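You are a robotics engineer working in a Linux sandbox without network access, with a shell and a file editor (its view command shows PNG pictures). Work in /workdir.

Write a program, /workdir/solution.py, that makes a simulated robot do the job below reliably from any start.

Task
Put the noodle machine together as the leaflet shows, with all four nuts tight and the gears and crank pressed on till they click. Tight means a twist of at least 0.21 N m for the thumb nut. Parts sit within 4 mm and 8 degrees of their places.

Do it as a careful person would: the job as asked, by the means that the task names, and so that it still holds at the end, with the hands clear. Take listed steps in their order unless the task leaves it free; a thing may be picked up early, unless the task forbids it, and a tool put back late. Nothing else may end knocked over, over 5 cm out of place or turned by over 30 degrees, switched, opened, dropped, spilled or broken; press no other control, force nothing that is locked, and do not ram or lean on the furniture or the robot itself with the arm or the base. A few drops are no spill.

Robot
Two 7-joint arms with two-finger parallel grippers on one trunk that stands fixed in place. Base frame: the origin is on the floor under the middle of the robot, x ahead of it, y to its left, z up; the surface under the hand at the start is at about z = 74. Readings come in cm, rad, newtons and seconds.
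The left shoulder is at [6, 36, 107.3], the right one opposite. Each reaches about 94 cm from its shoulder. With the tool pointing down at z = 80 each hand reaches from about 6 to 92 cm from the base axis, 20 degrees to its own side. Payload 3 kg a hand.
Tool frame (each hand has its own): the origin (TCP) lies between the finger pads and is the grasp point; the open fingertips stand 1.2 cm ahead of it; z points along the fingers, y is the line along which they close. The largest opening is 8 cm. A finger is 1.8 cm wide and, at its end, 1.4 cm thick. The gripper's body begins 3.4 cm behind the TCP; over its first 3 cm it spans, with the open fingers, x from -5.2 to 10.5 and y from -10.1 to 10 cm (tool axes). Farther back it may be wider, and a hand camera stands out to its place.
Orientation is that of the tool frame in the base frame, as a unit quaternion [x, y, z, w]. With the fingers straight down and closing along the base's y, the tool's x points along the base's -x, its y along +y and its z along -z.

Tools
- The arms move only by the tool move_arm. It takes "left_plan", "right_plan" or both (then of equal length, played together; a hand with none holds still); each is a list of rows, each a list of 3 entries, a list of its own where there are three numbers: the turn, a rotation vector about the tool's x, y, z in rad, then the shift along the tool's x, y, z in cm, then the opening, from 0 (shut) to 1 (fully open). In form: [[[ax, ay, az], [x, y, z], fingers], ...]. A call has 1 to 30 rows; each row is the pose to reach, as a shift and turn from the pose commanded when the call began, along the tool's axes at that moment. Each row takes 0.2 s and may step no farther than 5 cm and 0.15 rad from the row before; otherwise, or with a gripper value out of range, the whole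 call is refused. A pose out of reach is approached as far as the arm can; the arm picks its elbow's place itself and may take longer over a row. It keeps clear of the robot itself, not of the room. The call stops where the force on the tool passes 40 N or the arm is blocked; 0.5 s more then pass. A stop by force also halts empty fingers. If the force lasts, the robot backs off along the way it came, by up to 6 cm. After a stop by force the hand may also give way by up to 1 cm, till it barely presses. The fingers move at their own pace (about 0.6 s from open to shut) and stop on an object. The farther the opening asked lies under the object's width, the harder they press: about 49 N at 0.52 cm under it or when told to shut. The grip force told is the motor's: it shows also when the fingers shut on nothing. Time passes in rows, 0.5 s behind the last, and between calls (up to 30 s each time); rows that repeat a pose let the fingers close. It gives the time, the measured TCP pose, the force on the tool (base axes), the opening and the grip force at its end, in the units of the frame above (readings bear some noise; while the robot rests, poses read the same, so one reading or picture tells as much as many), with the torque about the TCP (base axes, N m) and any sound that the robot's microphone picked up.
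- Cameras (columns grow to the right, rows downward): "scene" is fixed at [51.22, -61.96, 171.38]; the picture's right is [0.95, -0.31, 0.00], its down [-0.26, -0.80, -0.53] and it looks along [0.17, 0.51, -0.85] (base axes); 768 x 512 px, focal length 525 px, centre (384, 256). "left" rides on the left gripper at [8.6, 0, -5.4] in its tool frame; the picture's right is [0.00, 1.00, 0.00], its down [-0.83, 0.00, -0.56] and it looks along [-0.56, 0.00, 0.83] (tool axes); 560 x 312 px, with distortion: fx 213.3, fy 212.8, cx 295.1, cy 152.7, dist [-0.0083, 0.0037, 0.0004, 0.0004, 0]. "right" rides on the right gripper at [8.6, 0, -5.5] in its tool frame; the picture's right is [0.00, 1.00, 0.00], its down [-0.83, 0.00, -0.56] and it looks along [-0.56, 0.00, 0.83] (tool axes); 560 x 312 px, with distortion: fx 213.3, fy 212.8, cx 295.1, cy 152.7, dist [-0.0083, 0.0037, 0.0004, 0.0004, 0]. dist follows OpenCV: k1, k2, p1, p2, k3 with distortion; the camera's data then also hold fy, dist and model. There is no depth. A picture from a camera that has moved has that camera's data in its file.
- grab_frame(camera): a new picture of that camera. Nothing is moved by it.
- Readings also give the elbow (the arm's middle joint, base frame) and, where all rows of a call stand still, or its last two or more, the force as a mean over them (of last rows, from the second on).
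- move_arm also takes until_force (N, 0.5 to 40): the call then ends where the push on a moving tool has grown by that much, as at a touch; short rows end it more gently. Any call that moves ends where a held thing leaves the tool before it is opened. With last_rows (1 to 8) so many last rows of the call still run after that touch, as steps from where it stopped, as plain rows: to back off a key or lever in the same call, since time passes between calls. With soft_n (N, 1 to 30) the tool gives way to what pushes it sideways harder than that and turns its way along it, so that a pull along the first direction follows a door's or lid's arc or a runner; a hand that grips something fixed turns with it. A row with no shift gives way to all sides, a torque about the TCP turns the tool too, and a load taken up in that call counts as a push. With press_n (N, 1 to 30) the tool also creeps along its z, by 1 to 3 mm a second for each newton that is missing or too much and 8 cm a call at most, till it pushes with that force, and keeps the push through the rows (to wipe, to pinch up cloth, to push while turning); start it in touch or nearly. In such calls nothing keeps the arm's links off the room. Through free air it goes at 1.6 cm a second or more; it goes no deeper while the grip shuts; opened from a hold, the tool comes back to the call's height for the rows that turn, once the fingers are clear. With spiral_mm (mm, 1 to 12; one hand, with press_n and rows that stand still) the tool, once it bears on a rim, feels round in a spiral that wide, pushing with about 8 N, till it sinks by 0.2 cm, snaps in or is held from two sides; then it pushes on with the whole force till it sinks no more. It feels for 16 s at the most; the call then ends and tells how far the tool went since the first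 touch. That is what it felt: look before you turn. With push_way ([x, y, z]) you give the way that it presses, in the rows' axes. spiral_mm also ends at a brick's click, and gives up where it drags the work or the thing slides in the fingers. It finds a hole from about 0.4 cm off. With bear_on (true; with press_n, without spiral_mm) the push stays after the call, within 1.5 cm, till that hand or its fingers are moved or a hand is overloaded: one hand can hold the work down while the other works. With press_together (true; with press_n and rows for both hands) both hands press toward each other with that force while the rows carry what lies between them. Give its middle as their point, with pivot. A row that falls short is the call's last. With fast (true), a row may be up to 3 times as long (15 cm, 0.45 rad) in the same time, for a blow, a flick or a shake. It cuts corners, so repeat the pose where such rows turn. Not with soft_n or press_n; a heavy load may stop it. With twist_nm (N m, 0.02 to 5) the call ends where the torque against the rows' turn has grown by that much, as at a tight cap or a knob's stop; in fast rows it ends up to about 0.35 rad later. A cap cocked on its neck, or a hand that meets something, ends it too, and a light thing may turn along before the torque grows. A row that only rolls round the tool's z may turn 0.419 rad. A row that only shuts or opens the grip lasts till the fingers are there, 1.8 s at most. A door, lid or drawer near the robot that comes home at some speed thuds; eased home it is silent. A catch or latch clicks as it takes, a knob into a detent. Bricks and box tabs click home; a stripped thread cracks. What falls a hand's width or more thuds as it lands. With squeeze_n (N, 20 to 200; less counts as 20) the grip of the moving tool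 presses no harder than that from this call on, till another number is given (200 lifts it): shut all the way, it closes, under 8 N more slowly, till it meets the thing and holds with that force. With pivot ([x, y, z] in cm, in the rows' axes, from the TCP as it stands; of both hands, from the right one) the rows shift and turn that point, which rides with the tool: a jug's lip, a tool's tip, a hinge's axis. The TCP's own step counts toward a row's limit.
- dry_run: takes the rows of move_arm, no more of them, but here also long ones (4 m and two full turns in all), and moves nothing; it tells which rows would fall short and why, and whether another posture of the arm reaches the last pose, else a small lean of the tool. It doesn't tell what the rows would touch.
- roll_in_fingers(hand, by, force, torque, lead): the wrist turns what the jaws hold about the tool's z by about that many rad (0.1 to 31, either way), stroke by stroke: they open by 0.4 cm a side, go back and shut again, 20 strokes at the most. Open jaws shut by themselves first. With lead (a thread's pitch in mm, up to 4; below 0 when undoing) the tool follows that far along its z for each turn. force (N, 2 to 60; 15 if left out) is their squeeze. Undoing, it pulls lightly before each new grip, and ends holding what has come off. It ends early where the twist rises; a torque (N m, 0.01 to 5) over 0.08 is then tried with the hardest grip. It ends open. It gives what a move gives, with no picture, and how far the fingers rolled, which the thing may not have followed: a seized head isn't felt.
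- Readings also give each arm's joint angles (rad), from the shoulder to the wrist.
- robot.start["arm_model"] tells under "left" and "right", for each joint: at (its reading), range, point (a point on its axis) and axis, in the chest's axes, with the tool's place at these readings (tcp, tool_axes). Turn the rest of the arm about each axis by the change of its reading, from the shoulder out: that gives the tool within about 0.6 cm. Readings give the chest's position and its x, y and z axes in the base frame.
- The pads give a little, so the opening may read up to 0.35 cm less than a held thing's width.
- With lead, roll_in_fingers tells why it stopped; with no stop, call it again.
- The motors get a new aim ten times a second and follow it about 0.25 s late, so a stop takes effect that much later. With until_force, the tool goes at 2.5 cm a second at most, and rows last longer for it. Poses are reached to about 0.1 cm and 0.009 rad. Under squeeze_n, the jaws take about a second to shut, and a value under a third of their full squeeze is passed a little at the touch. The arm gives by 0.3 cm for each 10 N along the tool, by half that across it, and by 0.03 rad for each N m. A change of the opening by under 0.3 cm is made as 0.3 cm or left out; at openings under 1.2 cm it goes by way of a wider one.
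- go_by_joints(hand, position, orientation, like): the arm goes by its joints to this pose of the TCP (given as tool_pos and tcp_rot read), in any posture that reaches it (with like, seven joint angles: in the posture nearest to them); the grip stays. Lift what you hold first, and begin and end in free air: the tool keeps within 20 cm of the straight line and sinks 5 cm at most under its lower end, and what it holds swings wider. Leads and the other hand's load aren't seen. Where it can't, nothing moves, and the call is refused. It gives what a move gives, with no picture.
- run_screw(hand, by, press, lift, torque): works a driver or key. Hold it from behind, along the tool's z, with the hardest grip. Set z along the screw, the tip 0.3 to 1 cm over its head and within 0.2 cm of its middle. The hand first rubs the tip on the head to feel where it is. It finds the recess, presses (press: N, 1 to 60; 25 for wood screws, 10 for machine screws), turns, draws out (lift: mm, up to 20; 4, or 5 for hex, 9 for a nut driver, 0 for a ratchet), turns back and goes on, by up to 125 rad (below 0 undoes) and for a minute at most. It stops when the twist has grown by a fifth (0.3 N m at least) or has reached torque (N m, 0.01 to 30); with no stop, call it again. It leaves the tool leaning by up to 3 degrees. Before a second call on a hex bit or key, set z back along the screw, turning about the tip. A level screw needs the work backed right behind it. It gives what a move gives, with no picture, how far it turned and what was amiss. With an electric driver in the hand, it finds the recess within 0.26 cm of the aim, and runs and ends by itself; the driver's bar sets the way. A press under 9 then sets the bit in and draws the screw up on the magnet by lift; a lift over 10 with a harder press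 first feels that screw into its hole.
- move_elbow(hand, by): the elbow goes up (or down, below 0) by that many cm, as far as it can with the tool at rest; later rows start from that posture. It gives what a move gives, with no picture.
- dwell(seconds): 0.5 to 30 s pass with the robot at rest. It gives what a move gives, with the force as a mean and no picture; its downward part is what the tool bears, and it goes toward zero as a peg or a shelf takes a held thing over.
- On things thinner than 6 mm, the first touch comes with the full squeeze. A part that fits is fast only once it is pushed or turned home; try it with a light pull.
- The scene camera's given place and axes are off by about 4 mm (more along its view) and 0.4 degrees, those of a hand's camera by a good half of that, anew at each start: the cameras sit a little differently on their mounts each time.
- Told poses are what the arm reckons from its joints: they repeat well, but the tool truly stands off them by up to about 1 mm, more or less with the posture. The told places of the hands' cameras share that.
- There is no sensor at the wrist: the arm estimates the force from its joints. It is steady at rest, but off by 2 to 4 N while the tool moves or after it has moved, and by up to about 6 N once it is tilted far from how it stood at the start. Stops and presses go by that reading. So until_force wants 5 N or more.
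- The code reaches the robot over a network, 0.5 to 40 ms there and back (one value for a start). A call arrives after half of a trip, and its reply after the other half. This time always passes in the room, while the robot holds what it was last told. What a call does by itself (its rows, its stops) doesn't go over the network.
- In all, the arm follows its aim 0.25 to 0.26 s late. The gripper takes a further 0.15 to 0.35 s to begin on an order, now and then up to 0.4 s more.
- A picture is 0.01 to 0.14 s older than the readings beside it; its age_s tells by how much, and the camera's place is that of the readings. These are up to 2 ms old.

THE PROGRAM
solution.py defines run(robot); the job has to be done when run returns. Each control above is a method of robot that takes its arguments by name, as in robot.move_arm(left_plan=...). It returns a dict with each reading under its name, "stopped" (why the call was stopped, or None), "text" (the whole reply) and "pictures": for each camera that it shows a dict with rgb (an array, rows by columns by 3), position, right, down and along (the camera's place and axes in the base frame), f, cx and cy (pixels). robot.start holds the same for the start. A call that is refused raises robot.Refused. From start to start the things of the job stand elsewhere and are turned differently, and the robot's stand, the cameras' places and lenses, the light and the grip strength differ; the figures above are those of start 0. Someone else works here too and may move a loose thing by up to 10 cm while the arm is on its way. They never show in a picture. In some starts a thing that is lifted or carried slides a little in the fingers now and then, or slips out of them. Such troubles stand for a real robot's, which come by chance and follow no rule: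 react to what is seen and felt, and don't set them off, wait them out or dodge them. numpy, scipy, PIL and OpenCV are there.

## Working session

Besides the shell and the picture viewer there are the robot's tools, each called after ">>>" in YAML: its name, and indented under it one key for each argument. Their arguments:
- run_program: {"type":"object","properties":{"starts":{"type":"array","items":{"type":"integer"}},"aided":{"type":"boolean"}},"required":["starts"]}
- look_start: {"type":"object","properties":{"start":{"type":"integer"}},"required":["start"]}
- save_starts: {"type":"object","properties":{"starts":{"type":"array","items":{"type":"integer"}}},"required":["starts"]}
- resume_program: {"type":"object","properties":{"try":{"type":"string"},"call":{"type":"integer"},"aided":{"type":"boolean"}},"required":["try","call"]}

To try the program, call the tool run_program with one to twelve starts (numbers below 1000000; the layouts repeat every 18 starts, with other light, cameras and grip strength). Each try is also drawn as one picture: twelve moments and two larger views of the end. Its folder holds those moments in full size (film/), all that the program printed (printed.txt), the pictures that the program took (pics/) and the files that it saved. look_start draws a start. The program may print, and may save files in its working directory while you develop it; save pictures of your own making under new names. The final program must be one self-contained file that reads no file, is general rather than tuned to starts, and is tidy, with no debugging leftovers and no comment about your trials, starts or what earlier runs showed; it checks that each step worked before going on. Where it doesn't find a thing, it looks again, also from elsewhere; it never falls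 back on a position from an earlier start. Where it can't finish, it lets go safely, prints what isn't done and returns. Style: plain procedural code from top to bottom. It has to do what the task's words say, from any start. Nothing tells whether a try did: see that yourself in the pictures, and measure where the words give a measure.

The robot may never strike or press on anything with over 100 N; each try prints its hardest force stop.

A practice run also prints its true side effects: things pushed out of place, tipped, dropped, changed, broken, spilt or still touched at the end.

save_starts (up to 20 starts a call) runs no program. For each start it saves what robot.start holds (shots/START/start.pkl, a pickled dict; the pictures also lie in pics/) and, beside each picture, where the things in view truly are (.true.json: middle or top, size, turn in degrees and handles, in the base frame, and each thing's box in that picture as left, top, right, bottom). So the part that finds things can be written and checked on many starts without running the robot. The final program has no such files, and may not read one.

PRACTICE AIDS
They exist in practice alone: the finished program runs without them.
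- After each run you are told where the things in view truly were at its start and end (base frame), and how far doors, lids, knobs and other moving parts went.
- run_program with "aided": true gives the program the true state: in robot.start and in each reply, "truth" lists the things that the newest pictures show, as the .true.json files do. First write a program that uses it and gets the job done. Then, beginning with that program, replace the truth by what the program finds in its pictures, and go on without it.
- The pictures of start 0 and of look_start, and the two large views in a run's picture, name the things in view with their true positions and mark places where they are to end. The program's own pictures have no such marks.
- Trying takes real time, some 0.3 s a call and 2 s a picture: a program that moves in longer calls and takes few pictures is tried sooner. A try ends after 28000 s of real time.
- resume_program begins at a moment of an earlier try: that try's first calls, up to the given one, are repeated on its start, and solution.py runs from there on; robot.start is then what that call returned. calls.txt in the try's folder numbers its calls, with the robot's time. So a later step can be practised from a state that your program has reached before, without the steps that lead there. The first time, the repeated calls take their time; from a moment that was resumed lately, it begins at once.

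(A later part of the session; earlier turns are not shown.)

```bash
cd /workdir/dev; ls; wc -l src/*; cat build.sh; cat hook.py; cat u3.py
```

```text
P005.pkl
Pall_cam.pkl
Pall_tool.pkl
build.sh
det.pkl
dimfit.py
e1.py
e2.py
e3.py
e4.py
e5.py
ed.py
f_all.py
f_all2.py
f_frame.py
f_parts.py
fitdim.py
geo.py
hook.py
kin.py
lay0.pkl
lay1.pkl
leaf.py
leaf2.py
lg.sh
lib0.py
lib1.py
m1.py
m12.py
m2.py
m3.py
m4.py
m5.py
m6.py
m7.py
o1.txt
o2.txt
ot.py
pv.py
sol.py
src
src_026
t1.py
t10.py
t11.py
t12.py
t13.py
t14.py
t15.py
t16.py
t17.py
t18.py
t19.py
t2.py
t20.py
t21.py
t22.py
t23.py
t3.py
t4.py
t5.py
t6.py
t7.py
t8.py
t9.py
u1.py
u2.py
u3.py
vw.py
  182 src/10_geometry.py
  213 src/20_models.py
  326 src/30_vision.py
  268 src/40_planning.py
  130 src/50_moving.py
  113 src/60_finding.py
  233 src/70_job.py
 1465 total
#!/bin/sh
cd /workdir/dev && cat src/[0-9]*.py > sol.py && cat sol.py "$@" > ../solution.py


# ---- development hook: logging, saved pictures and states (not part of the final program)
import sys, pickle, time, traceback, os
np.set_printoptions(precision=2, suppress=True, linewidth=200)
LOG = dict(n=0, pics=0, file=open('log.txt', 'w'))
def log(*a): print(*a, file=LOG['file'], flush=True)
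def six(T): return np.r_[T[:3, 3], np.degrees(rotvec(T))]
def slim(p): return {k: p[k] for k in ('tool', 'lens', 'opening', 'dist', 'focal', 'centre')} | dict(image=np.clip(p['image'], 0, 255).astype(np.uint8))
def bare(part): return {k: v for k, v in part.items() if k != 'model'}
def note(text, T=None, picture=None, fitted=None):
    tag = ''
    if picture is not None:
        LOG['pics'] += 1; tag = f"p{LOG['pics']}"; os.makedirs('dev', exist_ok=True)
        pickle.dump(dict(text=text, picture=slim(picture), T=fitted, parts=[bare(p) for p in PARTS], frame=STATE['frame'], hand=STATE['hand'],
                         frames={h: HANDS[h].get('frame') for h in HANDS}, truth=STATE['readings'].get('truth')), open(f"dev/{LOG['pics']:03d}.pkl", 'wb'))
    log(f"[{LOG['n']} {STATE['readings']['clock']:.0f}s]", text, '' if T is None else six(T), 'w', reading(STATE['hand'], 'grip_width'), tag)
def extra(r):
    return ' | '.join(l for l in r['text'].split('\n') if l and not l.startswith(('stops so far', 'hardest press', 'clock', 'left_', 'right_', 'chest', 'left joints allow', 'right joints allow', 'picture')))
_call = call
LIMIT = dict(real=4200, start=time.time())
def call(name, **kw):
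    if time.time() - LIMIT['start'] > LIMIT['real']: log('WATCHDOG'); os._exit(0)
    LOG['n'] += 1; r = _call(name, **kw); e = extra(r) if name != 'grab_frame' else ''; h = STATE['hand']
    if e and 'as much as was asked' not in e or 'heard' in e: log(f"   [{LOG['n']}]", name, reading(h, 'tool_pos'), reading(h, 'ft_force'), reading(h, 'grip_width'), e[:260])
    return r
_print = print
def print(*a, **k):
    _print(*a, **k)
    if 'file' not in k: _print('PRINT', *a, file=LOG['file'], flush=True)
def save_state(tag):
    pickle.dump(dict(n=LOG['n'], state={k: v for k, v in STATE.items() if k not in ('robot', 'readings', 'load')}, hands=HANDS, parts=[bare(p) for p in PARTS]), open(f'state_{tag}.pkl', 'wb'))
    log(f"== state {tag} at call {LOG['n']} cpu {time.process_time():.0f}")
def load_state(robot, path):
    path = path.replace("..", "/workdir/runs")
    begin(robot); s = pickle.load(open(path, 'rb')); STATE.update(s['state']); HANDS.update(s['hands']); LOG['n'] = s['n']
    PARTS[:] = [dict(p, model=MODELS[p['kind']]) for p in s['parts']]
_do_step = do_step
def do_step(*step):
    save_state(sum(p['fitted'] for p in PARTS)); return _do_step(*step)
import signal
def _alarm(*a):
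    log('WATCHDOG alarm'); traceback.print_stack(file=LOG['file']); LOG['file'].flush(); os._exit(0)
signal.signal(signal.SIGALRM, _alarm)
def limit(seconds):
    LIMIT.update(real=seconds, start=time.time()); signal.alarm(int(seconds) + 60)
limit(4200)
def run(robot):
    limit(4500)
    begin(robot);find_everything()
    for step in STEPS:
        try:
            if step[0]=='red gear': tighten_nuts()
            if not do_step(*step): print('FAILED',step[0])
        except Exception:
            log(traceback.format_exc());print('CRASH',step[0]);STATE['load']=None
    save_state('end');park()
```

```bash
cd /workdir/dev; cat src/10_geometry.py src/20_models.py
```

```text
"""Put the noodle machine together.

Every part is modelled as a few boxes and rods. The hand cameras find the parts by colour and
fit the models to their edges. Each part is then picked, measured in the fingers, felt into its
seat and looked at again. Lengths are in cm and angles in degrees; poses are 4 x 4 matrices.
"""
import re
from itertools import chain, islice

import cv2
import numpy as np
from scipy.spatial.transform import Rotation


# ------------------------------------------------------------------ poses

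def pose(position=(0, 0, 0), rotation=np.eye(3)):
    T = np.eye(4)
    T[:3, :3], T[:3, 3] = rotation, position
    return T


def shift(x=0, y=0, z=0):
    return pose((x, y, z))


def spin(axis, degrees):
    return pose(rotation=Rotation.from_euler(axis, degrees, degrees=True).as_matrix())


def nudge(step):
    """The pose for a shift and a rotation vector in rad, given as six numbers."""
    return pose(step[:3], Rotation.from_rotvec(step[3:]).as_matrix())


def rotvec(T):
    return Rotation.from_matrix(T[:3, :3]).as_rotvec()


def inverse(T):
    return pose(-T[:3, :3].T @ T[:3, 3], T[:3, :3].T)


def apply(T, points):
    return np.asarray(points, float) @ T[:3, :3].T + T[:3, 3]


def unit(v):
    return v / np.maximum(np.linalg.norm(v, axis=-1, keepdims=True), 1e-9)


def apart(A, B):
    """Distance and angle between two poses."""
    return np.linalg.norm(A[:3, 3] - B[:3, 3]), np.degrees(np.linalg.norm(rotvec(inverse(A) @ B)))


def lattice(*axes):
    return np.stack(np.meshgrid(*axes, indexing='ij'), -1).reshape(-1, len(axes))


# ------------------------------------------------------------------ solids
# A solid is a row of 16 numbers: centre, rotation, half sizes, and 1 for a rod along its z.

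def box(x, y, z):
    low, high = np.sort([x, y, z], axis=1).T
    return np.r_[(low + high) / 2, np.eye(3).ravel(), (high - low) / 2, 0]


def rod(radius, z, x=0, y=0):
    return np.r_[x, y, np.mean(z), np.eye(3).ravel(), radius, radius, np.ptp(z) / 2, 1]


def span(half, middle=0):
    return middle - half, middle + half


def moved(T, solids):
    solids = np.array(solids, ndmin=2)
    solids[:, :3] = apply(T, solids[:, :3])
    solids[:, 3:12] = (T[:3, :3] @ solids[:, 3:12].reshape(-1, 3, 3)).reshape(-1, 9)
    return solids


def place_of(solid):
    return pose(solid[:3], solid[3:12].reshape(3, 3))


def seen_from(solids, points):
    """The points in the own axes of each solid."""
    return (points[None] - solids[:, None, :3]) @ solids[:, 3:12].reshape(-1, 3, 3)


def distance(solids, points):
    """Signed distance of each point from the nearest solid."""
    local = seen_from(solids, points)
    out = np.abs(local) - solids[:, None, 12:15]
    rods = solids[:, 15] > 0
    out[rods, :, 0] = np.hypot(local[rods, :, 0], local[rods, :, 1]) - solids[rods, 12:13]
    out[rods, :, 1] = -99
    return (np.linalg.norm(np.maximum(out, 0), axis=2) + np.minimum(out.max(2), 0)).min(0)


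def hidden(solids, eye, points, grow):
    """Which points the solids, grown by a margin, hide from the eye."""
    start = seen_from(solids, eye[None])
    ray = seen_from(solids, points) - start + 1e-9
    half = solids[:, None, 12:15] + grow
    a, b = (-half - start) / ray, (half - start) / ray
    near, far = np.minimum(a, b).max(2), np.maximum(a, b).min(2)
    rods = solids[:, 15] > 0
    start, ray = start[rods, :, :2], ray[rods, :, :2]
    A, B = (ray * ray).sum(2), (ray * start).sum(2)
    root = np.sqrt(np.maximum(B * B - A * ((start * start).sum(2) - half[rods, :, 0] ** 2), 0))
    near[rods] = np.maximum(near[rods], (-B - root) / A)
    far[rods] = np.minimum(far[rods], (-B + root) / A)
    return ((near < far) & (near < 1) & (far > 0)).any(0)


def skin(solids, spacing):
    """Points all over the surface of the solids."""
    points = []
    for solid in solids:
        p = lattice(*[np.linspace(-1, 1, int(2 * half / spacing) + 2) for half in solid[12:15]])
        p = p[np.abs(p).max(1) == 1]
        if solid[15]:
            p[:, :2] = unit(p[:, :2]) * np.abs(p[:, :2]).max(1, keepdims=True)
        points.append(apply(place_of(solid), p * solid[12:15]))
    points = np.vstack(points)
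    return points[distance(solids, points) > -0.01]


# ------------------------------------------------------------------ edges
# An edge sample is a row of 6 numbers: a point and the direction of the edge there.

def line(start, end, spacing=0.3):
    start, end = np.array(start, float), np.array(end, float)
    count = max(1, int(np.linalg.norm(end - start) / spacing))
    steps = np.arange(1, count + 1)[:, None] / (count + 1)
    return np.c_[start + steps * (end - start), np.tile(unit(end - start), (count, 1))]


def ring(radius, z, x=0, y=0):
    angles = np.linspace(0, 2 * np.pi, int(8 + 14 * radius), endpoint=False)
    c, s = np.cos(angles), np.sin(angles)
    return np.c_[x + radius * c, y + radius * s, z + 0 * c, -s, c, 0 * c]


def moved_edges(T, edges):
    return np.c_[apply(T, edges[:, :3]), edges[:, 3:] @ T[:3, :3].T]


def sharp_edges(solids):
    """The edges of the solids that stand free of the other solids."""
    found = []
    for index, solid in enumerate(solids):
        half = solid[12:15]
        if solid[15]:
            edges = [ring(half[0], z) for z in span(half[2])]
        else:
            corners = lattice(*[(-1, 1)] * 3)
            edges = [line(a * half, b * half) for a in corners for b in corners
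                     if (a != b).sum() == 1 and a.sum() < b.sum()]
        edges = moved_edges(place_of(solid), np.vstack(edges))
        if len(solids) > 1:
            edges = edges[distance(np.delete(solids, index, 0), edges[:, :3]) > 0.03]
        found.append(edges)
    return np.vstack(found)


def outline(model, eye):
    """The edges of a model, with the flanks of its rods as they show from the eye."""
    edges = [model['edges']]
    for solid in model['rods']:
        radius, half = solid[12], solid[14]
        x, y, _ = apply(inverse(place_of(solid)), eye)
        for side in (-1, 1):
            angle = np.arctan2(y, x) + side * np.arccos(radius / max(np.hypot(x, y), radius))
            at = radius * np.cos(angle), radius * np.sin(angle)
            edges.append(moved_edges(place_of(solid), line((*at, -half), (*at, half))))
    return np.vstack(edges)


# ------------------------------------------------------------------ the things

SIDES = (-1, 1)
DOWN = spin('y', 180)                    # the tool points down, its camera toward the robot
SLOTS = (-6.67, -2.96, 1.59, 6.19)       # along the frame, from the front
WALL, STUD = 7.49, 9.31                  # the studs stand at (+-STUD, +-WALL) of the frame
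LYING = spin('x', 90)                    # a roller's z, its long end, points to the right
ROUND = [spin('z', angle) for angle in range(0, 360, 15)]
TWO_WAYS = [np.eye(4), spin('z', 180)]


def make_model(colour, solids, grasps, pinches=(), holes=(), plain=(), turns=(np.eye(4),),
               tips=(np.eye(4),), raised=0):
    """A part. Its plain solids show neither its colour nor sharp edges, and its turns leave it the
    same. Its tips are the ways in which it can lie on the table; it is laid out in the first of
    them, raised on a rest or not. Its grasps seat it, its pinches serve when it has fallen."""
    coloured = np.array(solids)
    solids = np.vstack([coloured, *plain])
    surface = skin(solids, 0.45)
    rests = [pose(-np.r_[apply(tip, surface).mean(0)[:2], apply(tip, surface)[:, 2].min()]) @ tip for tip in tips]
    return dict(colour=colour, coloured=coloured, solids=solids, skin=surface, turns=turns,
                edges=np.vstack([sharp_edges(coloured), *holes]), rods=coloured[coloured[:, 15] > 0],
                upright=rests[0], rests=[shift(z=raised) @ rests[0]] * (raised > 0) + rests,
                grasps=sorted(grasps, key=lambda grasp: grasp['cost']),
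                pinches=sorted(pinches, key=lambda grasp: grasp['cost']))


def make_grasp(point, width, yaw=0, lean=0, cost=0, seats=True):
    """The tool's pose on a part. A positive lean lowers the camera's side of the hand.
    A grasp that does not seat the part serves only to shift it on the table."""
    return dict(tool=pose(point) @ spin('z', yaw) @ spin('y', -lean) @ DOWN, width=width,
                cost=cost + abs(lean) / 30, seats=seats)


def make_pinches(point, width, turn=np.eye(4)):
    """Grasps from all round the line through a point that runs along the y of a turn."""
    return [dict(tool=pose(point) @ turn @ spin('y', angle) @ way @ shift(z=-back), width=width,
                 cost=1 + back, seats=False)
            for angle in range(0, 360, 15) for way in TWO_WAYS for back in (0, 0.45, 0.85)]


def frame_model():
    """The frame's corners are chamfered, so only the edges that show true are listed."""
    ends = [-10.68] + [x + side * 0.65 for x in SLOTS for side in SIDES] + [10.68]
    solids = [box((-11.57, 15.0), span(9.83), (0, 0.5)), box((11.02, 14.3), span(5.45), (0, 9.74)),
              box((-10.8, -9.8), span(6.9), (0, 4))]
    lines = [((x, -y, z), (x, y, z)) for x, y, z in
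             ((-11.57, 9.8, 0.5), (15.0, 9.8, 0.5), (11.02, 5.45, 9.74), (14.3, 5.45, 9.74))]
    rods = []
    for side in SIDES:
        wall = span(0.68, side * WALL)
        solids.append(box(span(10.68), wall, (0, 6.89)))
        rods += [rod(0.294, (11.1, 13.6), x, side * WALL) for x in span(STUD)]
        rods.append(rod(0.383, (9.74, 11.05), 12.6, side * 3.5))
        solids += [rod(0.294, (10.9, 14), x, side * WALL) for x in span(STUD)]
        solids.append(rod(0.383, (9.74, 11.25), 12.6, side * 3.5))
        lines += [((-11, side * 9.83, 0.5), (14.5, side * 9.83, 0.5)),
                  ((11.02, side * 5.45, 9.74), (14.3, side * 5.45, 9.74))]
        lines += [((x, side * 8.17, 1.5), (x, side * 8.17, 6.89)) for x in span(10.68)]
        lines += [((x - 0.65, y, 6.89), (x + 0.65, y, 6.89)) for x in SLOTS for y in wall]
        lines += [((x, y, 6.89), (x, y, 10.65)) for x in ends for y in wall]
        for a, b in zip(ends[::2], ends[1::2]):
            solids.append(box((a, b), wall, (6.8, 10.9)))
            lines += [((a + 0.25, y, 10.9), (b - 0.25, y, 10.9)) for y in span(0.57, side * WALL)]
    edges = [line(start, end, 0.45) for start, end in lines]
    edges += [ring(0.385, 11.25, 12.6, y) for y in span(3.5)]
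    return dict(colour='green', solids=np.array(solids), edges=np.vstack(edges), rods=rods,
                skin=skin(np.array(solids), 0.5))


def roller_model(colour, radius, long_end, cradle):
    solids = [rod(radius, span(6.52)), rod(0.585, (-8.68, -6.52)), rod(0.585, (6.52, long_end))]
    grasps = [make_grasp((0, -y * np.sign(yaw), 0.4), 2 * radius, yaw, cost=y + (yaw > 0))
              for yaw in (-90, 90) for y in (0, 0.5, 1)]
    for grasp in grasps:
        grasp['tool'] = inverse(LYING) @ grasp['tool']
    return make_model(colour, solids, grasps, turns=[spin('z', a) for a in range(-35, 36, 5)],
                      tips=[LYING], raised=cradle - radius)


def keeper_model(colour, half, legs):
    solids = [box(span(half), span(1.02), (2.08, 3.68))]
    solids += [box(span(0.59, x), span(0.61), (0, 2.08)) for x in span(legs)]
    leans = (0, 10, -10, 20, -20, 30, -30, -40)
    grasps = [make_grasp((x, 0, 3.25 + 0.008 * abs(lean)), 2.04, 0, lean, cost=abs(x) / 2)
              for x in (0, -1.4, 1.4) for lean in leans]
    grasps += [make_grasp((0, 0, 3.1), 2 * half, 90, lean, cost=1, seats=False) for lean in leans]
    pinches = make_pinches((0, 0, 2.88), 2 * half, spin('z', 90)) + make_pinches((1.4, 0, 2.88), 2.04)
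    return make_model(colour, solids, grasps, pinches, turns=TWO_WAYS,
                      tips=[np.eye(4), LYING, spin('x', 180), spin('y', 90)])


def strap_model():
    grasps = [make_grasp((x, 0, height + 0.012 * abs(lean)), 1.8, 0, lean, cost=height - 1)
              for x in span(0.67) for height in (1.0, 1.3) for lean in (0, 8, -8)]
    pinches = [pinch for x in span(5) for pinch in make_pinches((x, 0, 0.4), 0.8, LYING)]
    return make_model('black', [box(span(10.57), span(0.9), (0, 0.8))], grasps, pinches, turns=TWO_WAYS,
                      holes=[ring(0.38, 0.8, x) for x in span(STUD)], tips=[np.eye(4), LYING], raised=1.2)


def nut_model():
    grasps = [make_grasp((0, 0, 1.7), 2.8, 0, lean, cost=abs(lean) / 3) for lean in (0, -3, 3)]
    grasps += [make_grasp((0, 0, 1.7 + 0.004 * abs(lean)), 2.8, 0, lean, seats=False)
               for lean in (10, -10, 20, -20, -30, -40)]
    return make_model('grey', [rod(1.41, (0.6, 1.6)), rod(0.71, (0, 0.6))], grasps,
                      make_pinches((0, 0, 1.1), 2.8), holes=[ring(0.34, 1.6), ring(0.34, 0)],
                      turns=ROUND, tips=[spin('x', tip) for tip in (0, 41, 90, 180)])


def hub_grasps(height, yaws=(0,)):
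    """Leaning grasps keep the wrist off the table once the hub's axis lies level."""
    return [make_grasp((0, 0, height + 0.01 * abs(lean)), 2.1, yaw, lean, abs(yaw) / 60, lean > 0)
            for yaw in yaws for lean in (0, 10, 15, 20, 25, 30, -10, -20, -30, -40)]


def gear_model(colour, radius):
    askew = 180 - np.degrees(np.arctan2(1.38, radius - 0.95))
    return make_model(colour, [rod(1.03, (0.8, 2.18)), rod(radius, (0, 0.8))], hub_grasps(2.2),
                      make_pinches((0, 0, 0.4), 2 * radius + 0.1), holes=[ring(0.63, 2.18), ring(0.63, 0)],
                      turns=ROUND, tips=[spin('x', tip) for tip in (0, 90, askew, 180)])


def crank_model():
    pinches = make_pinches((5.1, 0, 4), 1.84, spin('z', 90)) + make_pinches((2.7, 0, 0.25), 0.5, LYING)
    return make_model('green', [rod(1.08, (0, 1.68)), box((0, 5.8), span(0.8), (0, 0.5))],
                      hub_grasps(1.8, (0, 15, -15, 30, -30)), pinches, holes=[ring(0.64, 1.68), ring(0.64, 0)],
                      plain=[rod(0.92, (0.5, 6.2), 5.1)], tips=[spin('x', tip) for tip in (0, 90, -90)])


def chute_model():
    solids = [box(span(3.6), span(5.62), (0, 0.35))]
    solids += [box(span(3.6), span(0.19, y), (0, 2.38)) for y in span(5.81)]
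    grasps = [make_grasp((x, -5.81, 2.3), 0.38, yaw, lean, cost=abs(x) / 2) for x in (0, -1, 1)
              for yaw in (0, 180) for lean in (0, 8, -8, 16, -16, 24, -24, -32, -40)]
    return make_model('grey', solids, grasps, make_pinches((0, 0, 0.18), 7.2, spin('z', 90)), turns=TWO_WAYS,
                      holes=[ring(0.46, z, 0, y) for y in span(3.5) for z in (0, 0.35)],
                      tips=[np.eye(4), spin('x', 180)])


FRAME = frame_model()
MODELS = {
    'drive roller': roller_model('grey', 2.19, 12.75, 3.0),
    'smooth roller': roller_model('grey', 2.19, 10.5, 3.0),
    'grooved roller': roller_model('gold', 1.77, 10.5, 2.6),
    'short keeper': keeper_model('gold', 2.85, 1.857),
    'long keeper': keeper_model('grey', 3.27, 2.316),
    'strap': strap_model(),
    'nut': nut_model(),
    'red gear': gear_model('red', 2.3),
    'black gear': gear_model('black', 2.3),
    'small gear': gear_model('grey', 1.75),
    'crank': crank_model(),
    'chute': chute_model(),
}


def axle(slot, out=0):
    return shift(SLOTS[slot], 0, 7.5) @ LYING @ shift(z=out)


# The leaflet's steps: the part, its seat in the frame and the way out of it to free air.
UP, RIGHT = np.array([0, 0, 1.0]), np.array([0, -1.0, 0])
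STEPS = (
    [(kind, axle(slot), 4.0 * UP) for kind, slot in (
        ('drive roller', 3), ('smooth roller', 2), ('grooved roller', 1), ('grooved roller', 0))] +
    [(kind, shift(x, y, 8.17), 2.7 * UP) for y in (WALL, -WALL)
     for kind, x in (('short keeper', np.mean(SLOTS[:2])), ('long keeper', np.mean(SLOTS[2:])))] +
    [('strap', shift(0, y, 11.85), 2.15 * UP) for y in span(WALL)] +
    [('nut', shift(x, y, 12.65), 1.35 * UP) for y in (WALL, -WALL) for x in (STUD, -STUD)] +
    [('red gear', axle(3, 8.25), 4.65 * RIGHT), ('black gear', axle(2, 8.25), 2.45 * RIGHT),
     ('small gear', axle(1, 8.25), 2.45 * RIGHT), ('small gear', axle(0, 8.25), 2.45 * RIGHT),
     ('crank', axle(3, 10.7) @ spin('z', -90), 2.2 * RIGHT),
     ('chute', shift(12.6, 0, 9.95), 1.3 * UP)])


# ------------------------------------------------------------------ the robot's hand

PLAY = 1.0              # the fingers open this much wider than a part to take it
RELEASE = 0.5           # and this much to let it go in its seat
SHOULDERS = {'left': np.array([6, 36, 107.3]), 'right': np.array([6, -36, 107.3])}
LENS = pose(rotation=np.array([[0, -0.8271, -0.5621], [1, 0, 0], [0, -0.5621, 0.8271]]))
CAMERAS = {'left': shift(8.585, 0, -5.5) @ LENS, 'right': shift(8.565, 0, -5.4) @ LENS}
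HAND = np.array([
    box(span(2.1), span(10.1), (-10.8, -3.4)), box((-5.2, 0), span(1.8), (-8.1, -4.5)),
    box((7.6, 11.4), span(1.3), (-8.3, -5)), box((0, 8.3), span(1), (-10, -7)),
    rod(3.2, (-10.8, -7)), rod(4.6, (-16, -10.8)), rod(6, (-28, -16)),
    box((0, 7), (-7, 0), (-15, -11.3))])


def fingers(opening):
    one = [box(span(0.9), (0, 1.4), (-0.7, 1.2)), box(span(0.9), (0.9, 2.7), (-3.4, -2.2)),
           *moved(shift(0, 1.4, 0) @ spin('x', 32), box(span(0.9), (-1.0, 0), (-2.7, 0)))]
    return np.vstack([moved(turn @ shift(y=opening / 2), one) for turn in TWO_WAYS])


def whole_hand(width):
    """The hand with the room that its fingers need to take a thing of that width."""
    return np.vstack([HAND, fingers(width), fingers(width + PLAY)])


def finger_model():
    """The edges that the hand's camera sees on the wide open fingers."""
    ends = [((0.9, 4.2, 0.964), (0.9, 5.3, 0.964)), ((0.9, 4.92, -0.59), (0.9, 4.92, 0.96)),
            ((0.9, 5.411, -0.49), (0.9, 5.411, 0.96)), ((-0.748, 4.05, -0.586), (-0.748, 4.75, -0.586)),
            ((-0.9, 4.767, -0.586), (0.9, 4.767, -0.586)), ((0.9, 5.348, -0.3), (0.9, 6.199, -1.5)),
            ((-0.9, 4.658, -0.3), (-0.9, 5.271, -1.5))]
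    edges = np.vstack([line(start, end, 0.17) for start, end in ends])
    return dict(edges=np.vstack([edges, edges * [1, -1, 1, 1, -1, 1]]), rods=[])


FINGERS = finger_model()
```

```bash
cd /workdir/dev; cat src/30_vision.py
```

```text
# ------------------------------------------------------------------ pictures

# Colours, balanced on the white fingers: log(red / green), log(green / blue), and how far off.
COLOURS = {'grey': (0, 0, 0.2), 'black': (0, -0.04, 0.22), 'gold': (0.29, 0.85, 0.27),
           'green': (-0.42, 0.25, 0.32), 'red': (1.1, 0.2, 0.55)}


def sample(image, uv):
    flat = np.reshape(uv, (-1, 2)).astype(np.float32)
    padded = np.vstack([flat, np.zeros((1024 - len(flat) % 1024, 2), np.float32)])
    values = cv2.remap(image, padded.reshape(-1, 1024, 2), None, cv2.INTER_LINEAR)
    return values.reshape(len(padded), -1)[:len(flat)].reshape(uv.shape[:-1] + image.shape[2:])


def project(picture, points):
    """Pixels of points given in the camera's axes, and whether they lie in the picture."""
    depth = np.maximum(points[:, 2], 0.5)
    x, y = points[:, 0] / depth, points[:, 1] / depth
    k1, k2, p1, p2 = picture['dist'][:4]
    r2 = np.minimum(x * x + y * y, 4)
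    k = 1 + k1 * r2 + k2 * r2 * r2
    uv = np.c_[x * k + 2 * p1 * x * y + p2 * (r2 + 2 * x * x),
               y * k + 2 * p2 * x * y + p1 * (r2 + 2 * y * y)] * picture['focal'] + picture['centre']
    size = np.array(picture['image'].shape[1::-1])
    return uv, (depth > 3) & (uv > 4).all(1) & (uv < size - 5).all(1)


def camera(picture):
    return picture['tool'] @ picture['lens']['mount']


def make_picture(shot, position, opening, lens):
    """The camera's axes are told more finely than the tool's, so they give the tool's turn.
    The lens holds the camera's mount and its white, which its first picture sets."""
    axes = Rotation.from_matrix(np.c_[shot['right'], shot['down'], shot['along']]).as_matrix()
    picture = dict(tool=pose(position, axes @ LENS[:3, :3].T), lens=lens, opening=opening,
                   image=shot['rgb'].astype(np.float32), dist=shot['dist'],
                   focal=0.9965 * np.array([shot['f'], shot['fy']]),
                   centre=np.array([shot['cx'], shot['cy']]) - 0.5)
    if 'white' not in lens:
        spots = [(0.9, side * (opening / 2 + 1.5 + 0.1 * k), -1.2 - 0.2 * k)
                 for side in SIDES for k in range(5)]
        uv, _ = project(picture, apply(inverse(lens['mount']), spots))
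        lens['white'] = np.median(sample(cv2.blur(picture['image'], (3, 3)), uv), 0)
    picture['image'] *= 170 / lens['white']
    return picture


def colour_map(picture, colour):
    """From 0 to 1, how much each pixel has that colour."""
    if colour not in picture:
        level = np.log((cv2.GaussianBlur(picture['image'], (0, 0), 0.7) + 4) / 174)
        u, v, reach = COLOURS[colour]
        off = np.hypot(level[..., 0] - level[..., 1] - u, level[..., 1] - level[..., 2] - v)
        share = np.clip(2.5 - 2.5 * off / reach, 0, 1)
        dark = np.clip(-4 * (level.max(2) + 1), 0, 1)
        picture[colour] = share * {'black': dark, 'grey': 1 - dark}.get(colour, 1)
    return picture[colour]


# ------------------------------------------------------------------ fitting models to edges

def find_steps(image, uv, tangents, reach):
    """Across each edge sample: the offset in pixels of the likeliest colour step, and its height."""
    normals = tangents[:, ::-1] * [-1, 1]
    across = np.arange(-reach - 1.5, reach + 1.6, 0.5)
    grid = (uv[:, None, None] + across[:, None, None] * normals[:, None, None]
            + np.array([[-1.2], [0], [1.2]]) * tangents[:, None, None])
    cut = sample(image, grid).mean(2)
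    step = np.linalg.norm(cut[:, 4:] + cut[:, 3:-1] - cut[:, 1:-3] - cut[:, :-4], axis=2) / 2
    before, peak, after, across = step[:, :-2], step[:, 1:-1], step[:, 2:], across[3:-3]
    peak = np.where((peak >= before) & (peak >= after), peak, 0)
    best = np.arange(len(uv)), (np.sqrt(peak) * np.exp(-0.8 * (across / reach) ** 2)).argmax(1)
    bend = np.minimum(before[best] - 2 * peak[best] + after[best], -1e-3)
    offsets = across[best[1]] + np.clip(0.25 * (before[best] - after[best]) / bend, -0.25, 0.25)
    return normals, offsets, peak[best]


def match(picture, model, T, reach, blockers):
    """Compare the visible edges of a model at T with a picture. For each sample: its point, the
    gradient of its pixel across the edge, the offset seen there and a weight."""
    eye = camera(picture)
    edges = moved_edges(T, outline(model, apply(inverse(T), eye[:3, 3])))
    seen = moved_edges(inverse(eye), edges)
    uv, visible = project(picture, seen[:, :3])
    tangents = (project(picture, seen[:, :3] + 0.01 * seen[:, 3:])[0] - uv) * 100
    visible &= np.linalg.norm(tangents, axis=1) > 2
    if 'solids' in model:
        blockers = np.vstack([moved(picture['tool'], fingers(picture['opening'])), *blockers])
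        for solids, grow in ((moved(T, model['solids']), -0.03), (blockers, 0.06)):
            visible[visible] = ~hidden(solids, eye[:3, 3], edges[visible, :3], grow)
    if not visible.any():
        return np.zeros((0, 8))
    seen = seen[visible, :3]
    normals, offsets, heights = find_steps(picture['image'], uv[visible], unit(tangents[visible]), reach)
    gradients = np.c_[normals, -(normals * seen[:, :2]).sum(1) / seen[:, 2]] / seen[:, 2:]
    return np.c_[edges[visible, :3], picture['focal'][0] * gradients @ eye[:3, :3].T,
                 offsets, np.clip((heights - 5) / 15, 0, 1)]


def leverage(matches, axes):
    """How the matched edges move in the picture as the model is nudged in the given axes."""
    gradients = matches[:, 3:6] @ axes[:3, :3]
    return np.c_[gradients, np.cross(apply(inverse(axes), matches[:, :3]), gradients)]


def solve(levers, matches, reach, total, spread):
    """One robust least squares step; the total so far is held to zero within its spread."""
    stiffness, step = 1 / np.square(spread), 0 * total
    offsets, weights = matches[:, 6], matches[:, 7]
    for _ in range(5):
        trust = weights / (1 + ((offsets - levers @ step) / (0.3 * reach)) ** 2)
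        step = np.linalg.solve(levers.T @ (levers * trust[:, None]) + np.diag(stiffness),
                               levers.T @ (trust * offsets) - stiffness * total)
    return step


def support(matches):
    """The share of the edge samples that the pictures bear out."""
    return np.mean(matches[:, 7] * np.exp(-(matches[:, 6] / 1.1) ** 2)) if len(matches) else 0.0


def fit(model, T, pictures, spread, blockers=(), axes=None, reaches=(6, 4, 3, 2, 2)):
    """Refine the pose of a model. The spread tells how far it may be off along and about the
    axes. Returns the pose and the share of its visible edges that the pictures bear out."""
    axes = pose(T[:3, 3]) if axes is None else axes
    start, total = inverse(axes) @ T, np.zeros(6)
    spread = np.r_[spread[:3], np.radians(spread[3:])] / 3
    for reach in reaches:
        matches = np.vstack([match(picture, model, T, reach, blockers) for picture in pictures])
        if len(matches) < 15:
            return T, 0.0
        total += solve(leverage(matches, axes @ nudge(total)), matches, reach, total, spread)
        T = axes @ nudge(total) @ start
    return T, support(matches)


# ------------------------------------------------------------------ searching

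CELL = 0.4


def plan_view(model, rest):
    """Points on the coloured top of a resting model, and points just beside it."""
    low, high = np.percentile(apply(rest, model['skin']), (0, 100), axis=0)
    axes = [np.arange(a, b, 0.3) for a, b in zip(low - (1.2, 1.2, 0), high + (1.3, 1.3, 0.1))]
    points = lattice(*axes).reshape(-1, len(axes[2]), 3)
    gaps = distance(moved(rest, model['solids']), points.reshape(-1, 3)).reshape(len(points), -1)
    nearest = gaps <= np.maximum(gaps.min(1, keepdims=True) + 0.01, 0)
    tops = points[np.arange(len(points)), (nearest * points[..., 2]).argmax(1)]
    on_top = tops[distance(moved(rest, model['coloured']), tops) <= 0]
    beside = tops[(gaps.min(1) > 0.45) & (gaps.min(1) < 0.9)]
    return [p[np.linspace(0, len(p) - 1, 70).astype(int)] for p in (on_top, beside)]


def free_of(picture, solids):
    """1 where the solids leave the picture free."""
    free = np.ones(picture['image'].shape[:2], np.float32)
    for solid in solids:
        uv, _ = project(picture, apply(inverse(camera(picture)), skin(solid[None], 1)))
        cv2.fillConvexPoly(free, cv2.convexHull(uv.astype(np.int32)), 0)
    return cv2.erode(free, np.ones((5, 5)))


def colour_share(pictures, colour, points):
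    """For each point, the mean share of a colour in the pictures that show it."""
    total, views = np.zeros(len(points)), np.full(len(points), 0.05)
    for picture in pictures:
        if 'open' not in picture:
            picture['open'] = free_of(picture, moved(picture['tool'], fingers(picture['opening'])))
        uv, visible = project(picture, apply(inverse(camera(picture)), points))
        visible &= sample(picture['open'], uv) > 0.9
        total += visible * sample(colour_map(picture, colour), uv)
        views += visible
    return total / views


def guesses(model, rests, pictures, area, table, blockers, count, alike=180):
    """The likeliest resting poses of a model in an area (x0, y0, x1, y1), going by colour alone.
    Two guesses at one place are turned against each other by more than the angle alike."""
    margin = int(np.abs(model['skin']).max() / CELL) + 8
    size = np.ceil(np.subtract(area[2:], area[:2]) / CELL).astype(int)
    corner = np.array([area[0] - CELL * margin, area[1] - CELL * margin, table])
    counts = (*(size + 2 * margin), 17)
    volume = colour_share(pictures, model['colour'], corner + CELL * lattice(*map(np.arange, counts)))
    volume = volume.reshape(counts).astype(np.float32)
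    poses, scores = [], []
    for rest in rests:
        on_top, beside = plan_view(model, rest)
        repeats = len(model['turns']) if abs(rest[2, 2]) > 0.99 else 1
        for yaw in np.arange(0, 360 / repeats, 180 / margin if repeats < 3 else 360):
            score = np.zeros(size, np.float32)
            for points, weight in ((on_top, 1), (beside, -0.7)):
                cells = np.round(apply(spin('z', yaw), points) / CELL + (margin, margin, 0))
                for i, j, k in cells.astype(int):
                    score += weight / len(points) * volume[i:i + size[0], j:j + size[1], min(k, 16)]
            poses.append(spin('z', yaw) @ rest)
            scores.append(score)
    scores, turns, found = np.array(scores), np.array(poses)[:, :3, :3], []
    blockers = np.vstack(blockers)
    while len(found) < count and scores.max() > 0.25:
        which, i, j = np.unravel_index(scores.argmax(), scores.shape)
        T = shift(area[0] + CELL * i, area[1] + CELL * j, table) @ poses[which]
        points = apply(T, model['skin'][::len(model['skin']) // 30])
        if any(hidden(blockers, camera(picture)[:3, 3], points, 0.3).mean() < 0.5 for picture in pictures):
            found.append((T, scores[which, i, j]))
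        like = (turns * turns[which]).sum((1, 2)) > 0.999 + 2 * np.cos(np.radians(alike))
        scores[like, max(i - 5, 0):i + 6, max(j - 5, 0):j + 6] = 0
    return found


def best_place(pictures, colour, points, weights, around, reach, step, yaws):
    """The place and yaw near a pose where the weighted points gather most of a colour."""
    offsets, found = np.arange(-reach, reach + 0.1, step), []
    places = around[:3, 3] + lattice(offsets, offsets, [0])
    for yaw in yaws:
        turned = spin('z', yaw) @ pose(rotation=around[:3, :3])
        shares = colour_share(pictures, colour, (places[:, None] + apply(turned, points)).reshape(-1, 3))
        scores = shares.reshape(len(places), -1) @ weights
        found.append((scores.max(), pose(places[scores.argmax()]) @ turned))
    return max(found, key=lambda entry: entry[0])[1]


def guess_frame(pictures, around):
    """Where the frame roughly stands: first by its green patch, then by the rim of that patch."""
    inside = lattice(np.arange(-10, 15, 3), np.arange(-9, 10, 3), [0.5])
    outside = np.vstack([lattice(np.arange(-10, 15, 3), span(11), [0]),
                         lattice(span(14.5, 1.7), np.arange(-9, 10, 3), [0])])
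    weights = np.r_[np.full(len(inside), 1 / len(inside)), np.full(len(outside), -1 / len(outside))]
    T = best_place(pictures, 'green', np.vstack([inside, outside]), weights, around,
                   24, 1.5, np.arange(-30, 31, 7.5))
    for picture in pictures:
        green = cv2.GaussianBlur(colour_map(picture, 'green'), (0, 0), 1.5)
        picture['rim'] = np.hypot(*np.gradient(green))
    edges = FRAME['edges'][::4, :3]
    for reach, step, yaws in ((4, 0.5, np.arange(-12, 13, 3)), (0.6, 0.15, np.arange(-3, 4))):
        T = best_place(pictures, 'rim', edges, np.ones(len(edges)), T, reach, step, yaws)
    return T


def calibrate(pictures, frame):
    """Fit a camera's mount to the edges of its own fingers and, together with the pose of the
    frame, to the edges of the frame. Returns that pose and how well the pictures bear it out."""
    lens, total = pictures[0]['lens'], np.zeros(12)
    spread = np.r_[0.25, 0.25, 0.25, np.radians([0.26] * 3), 1, 1, 0.3, 0.001, 0.001, 0.05]
    still = dict(pictures[0], image=np.mean([picture['image'] for picture in pictures], 0))
    for reach in (4, 3, 3, 2, 2, 1.5, 1.5):
        T = frame @ nudge(total[6:])
        matches = [match(still, FINGERS, still['tool'], reach, ()) * ([1] * 7 + [3])]
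        levers = [np.c_[-leverage(matches[0], camera(still)), np.zeros((len(matches[0]), 6))]]
        for picture in pictures:
            matches.append(match(picture, FRAME, T, reach, ()))
            levers.append(np.c_[-leverage(matches[-1], camera(picture)), leverage(matches[-1], T)])
        step = solve(np.vstack(levers), np.vstack(matches), reach, total, spread)
        lens['mount'], total = lens['mount'] @ nudge(step[:6]), total + step
    return frame @ nudge(total[6:]), support(np.vstack(matches[1:]))


def find_mount(pictures):
    """A first estimate of a camera's mount, from its fingers in the mean of its pictures."""
    still = dict(pictures[0], image=np.mean([picture['image'] for picture in pictures], 0))
    fits = [fit(FINGERS, still['tool'] @ pose(offset), [still], (1, 1, 1, 0.3, 0.3, 0.3),
                axes=camera(still)) for offset in lattice(*[(-0.3, 0, 0.3)] * 3)]
    return inverse(max(fits, key=lambda entry: entry[1])[0]) @ camera(still)


def has_roller_ends(model, T, pictures):
    """From 0 to 1, whether a roller's body and axle end where the model's do."""
    low, high = model['skin'][:, 2].min(), model['skin'][:, 2].max()
    heights = (low + 0.6, high - 0.6, low - 0.9, high + 1.0)
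    grey = colour_share(pictures, 'grey', apply(T, [(0, 0, z) for z in heights]))
    crest = apply(T, [(0, 0, z) for z in (-6.1, -5.7, -5.3, 5.3, 5.7, 6.1)]) + 0.9 * model['solids'][0, 12] * UP
    body = colour_share(pictures, model['colour'], crest).reshape(2, 3).mean(1)
    return min(1, 0.3 + grey[:2].min()) * (1 - 0.7 * grey[2:].max()) * min(1, 0.4 + body.min())


def fit_about(model, T, pictures, spread, blockers, offsets, axes=None):
    """Fit a model; if the pictures bear that out poorly, also try from poses round about."""
    best = fit(model, T, pictures, spread, blockers, axes)
    axes = pose(T[:3, 3]) if axes is None else axes
    for offset in offsets if best[1] < 0.66 else ():
        other = fit(model, axes @ offset @ inverse(axes) @ T, pictures, spread, blockers, axes)
        if other[1] > best[1] + 0.03:
            best = other
    return best


AROUND = [spin('z', angle) @ shift(0.7) @ spin('z', -angle) for angle in range(0, 360, 60)]


RESTING = (1.5, 1.5, 0.06, 0.5, 0.5, 20)      # how far a guess at a part may be off
LEANING = (1.5, 1.5, 1.0, 12, 12, 20)         # and how far if it may lean on something


def sightings(kind, pictures, area, table, blockers, count):
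    """Poses at which parts of a kind seem to be laid out in an area, each with its merit."""
    model, found = MODELS[kind], []
    likely = guesses(model, model['rests'][:1], pictures, area, table, blockers, 2 * count + 3)
    for T, score in likely:
        offsets = AROUND if score > 0.88 * likely[:count][-1][1] else ()
        T, merit = fit_about(model, T, pictures, RESTING, blockers, offsets)
        found.append((merit, kind, T))
        if 'roller' in kind:
            flips = [T @ shift(z=along) @ spin('y', 180) for along in (0, model['skin'][:, 2].max() - 8.68)]
            fits = [(T, merit)] + [fit(model, flip, pictures, RESTING, blockers) for flip in flips]
            found[-1:] = [(merit * has_roller_ends(model, T, pictures), kind, T) for T, merit in fits]
    return found


def identify(kind, pictures, area, table, blockers):
    """Poses at which a part seems to lie in a small area, whichever way up, each with its merit."""
    model = MODELS[kind]
    fits = [fit(model, T, pictures, RESTING, blockers)
            for T, _ in guesses(model, model['rests'], pictures, area, table, blockers, 24, 25)]
    for T, _ in sorted(fits, key=lambda entry: -entry[1])[:4]:
        T, merit = fit_about(model, T, pictures, LEANING, blockers, AROUND)
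        fits.append((T, merit - 0.05))
    return [(merit * (has_roller_ends(model, T, pictures) if 'roller' in kind else 1), kind, T)
            for T, merit in fits]


def overlap(model, T, other, other_T):
    gaps = distance(moved(other_T, other['solids']), apply(T, model['skin'][::3]))
    return gaps.min() < -0.35 or np.mean(gaps < 0.1) > 0.5
```

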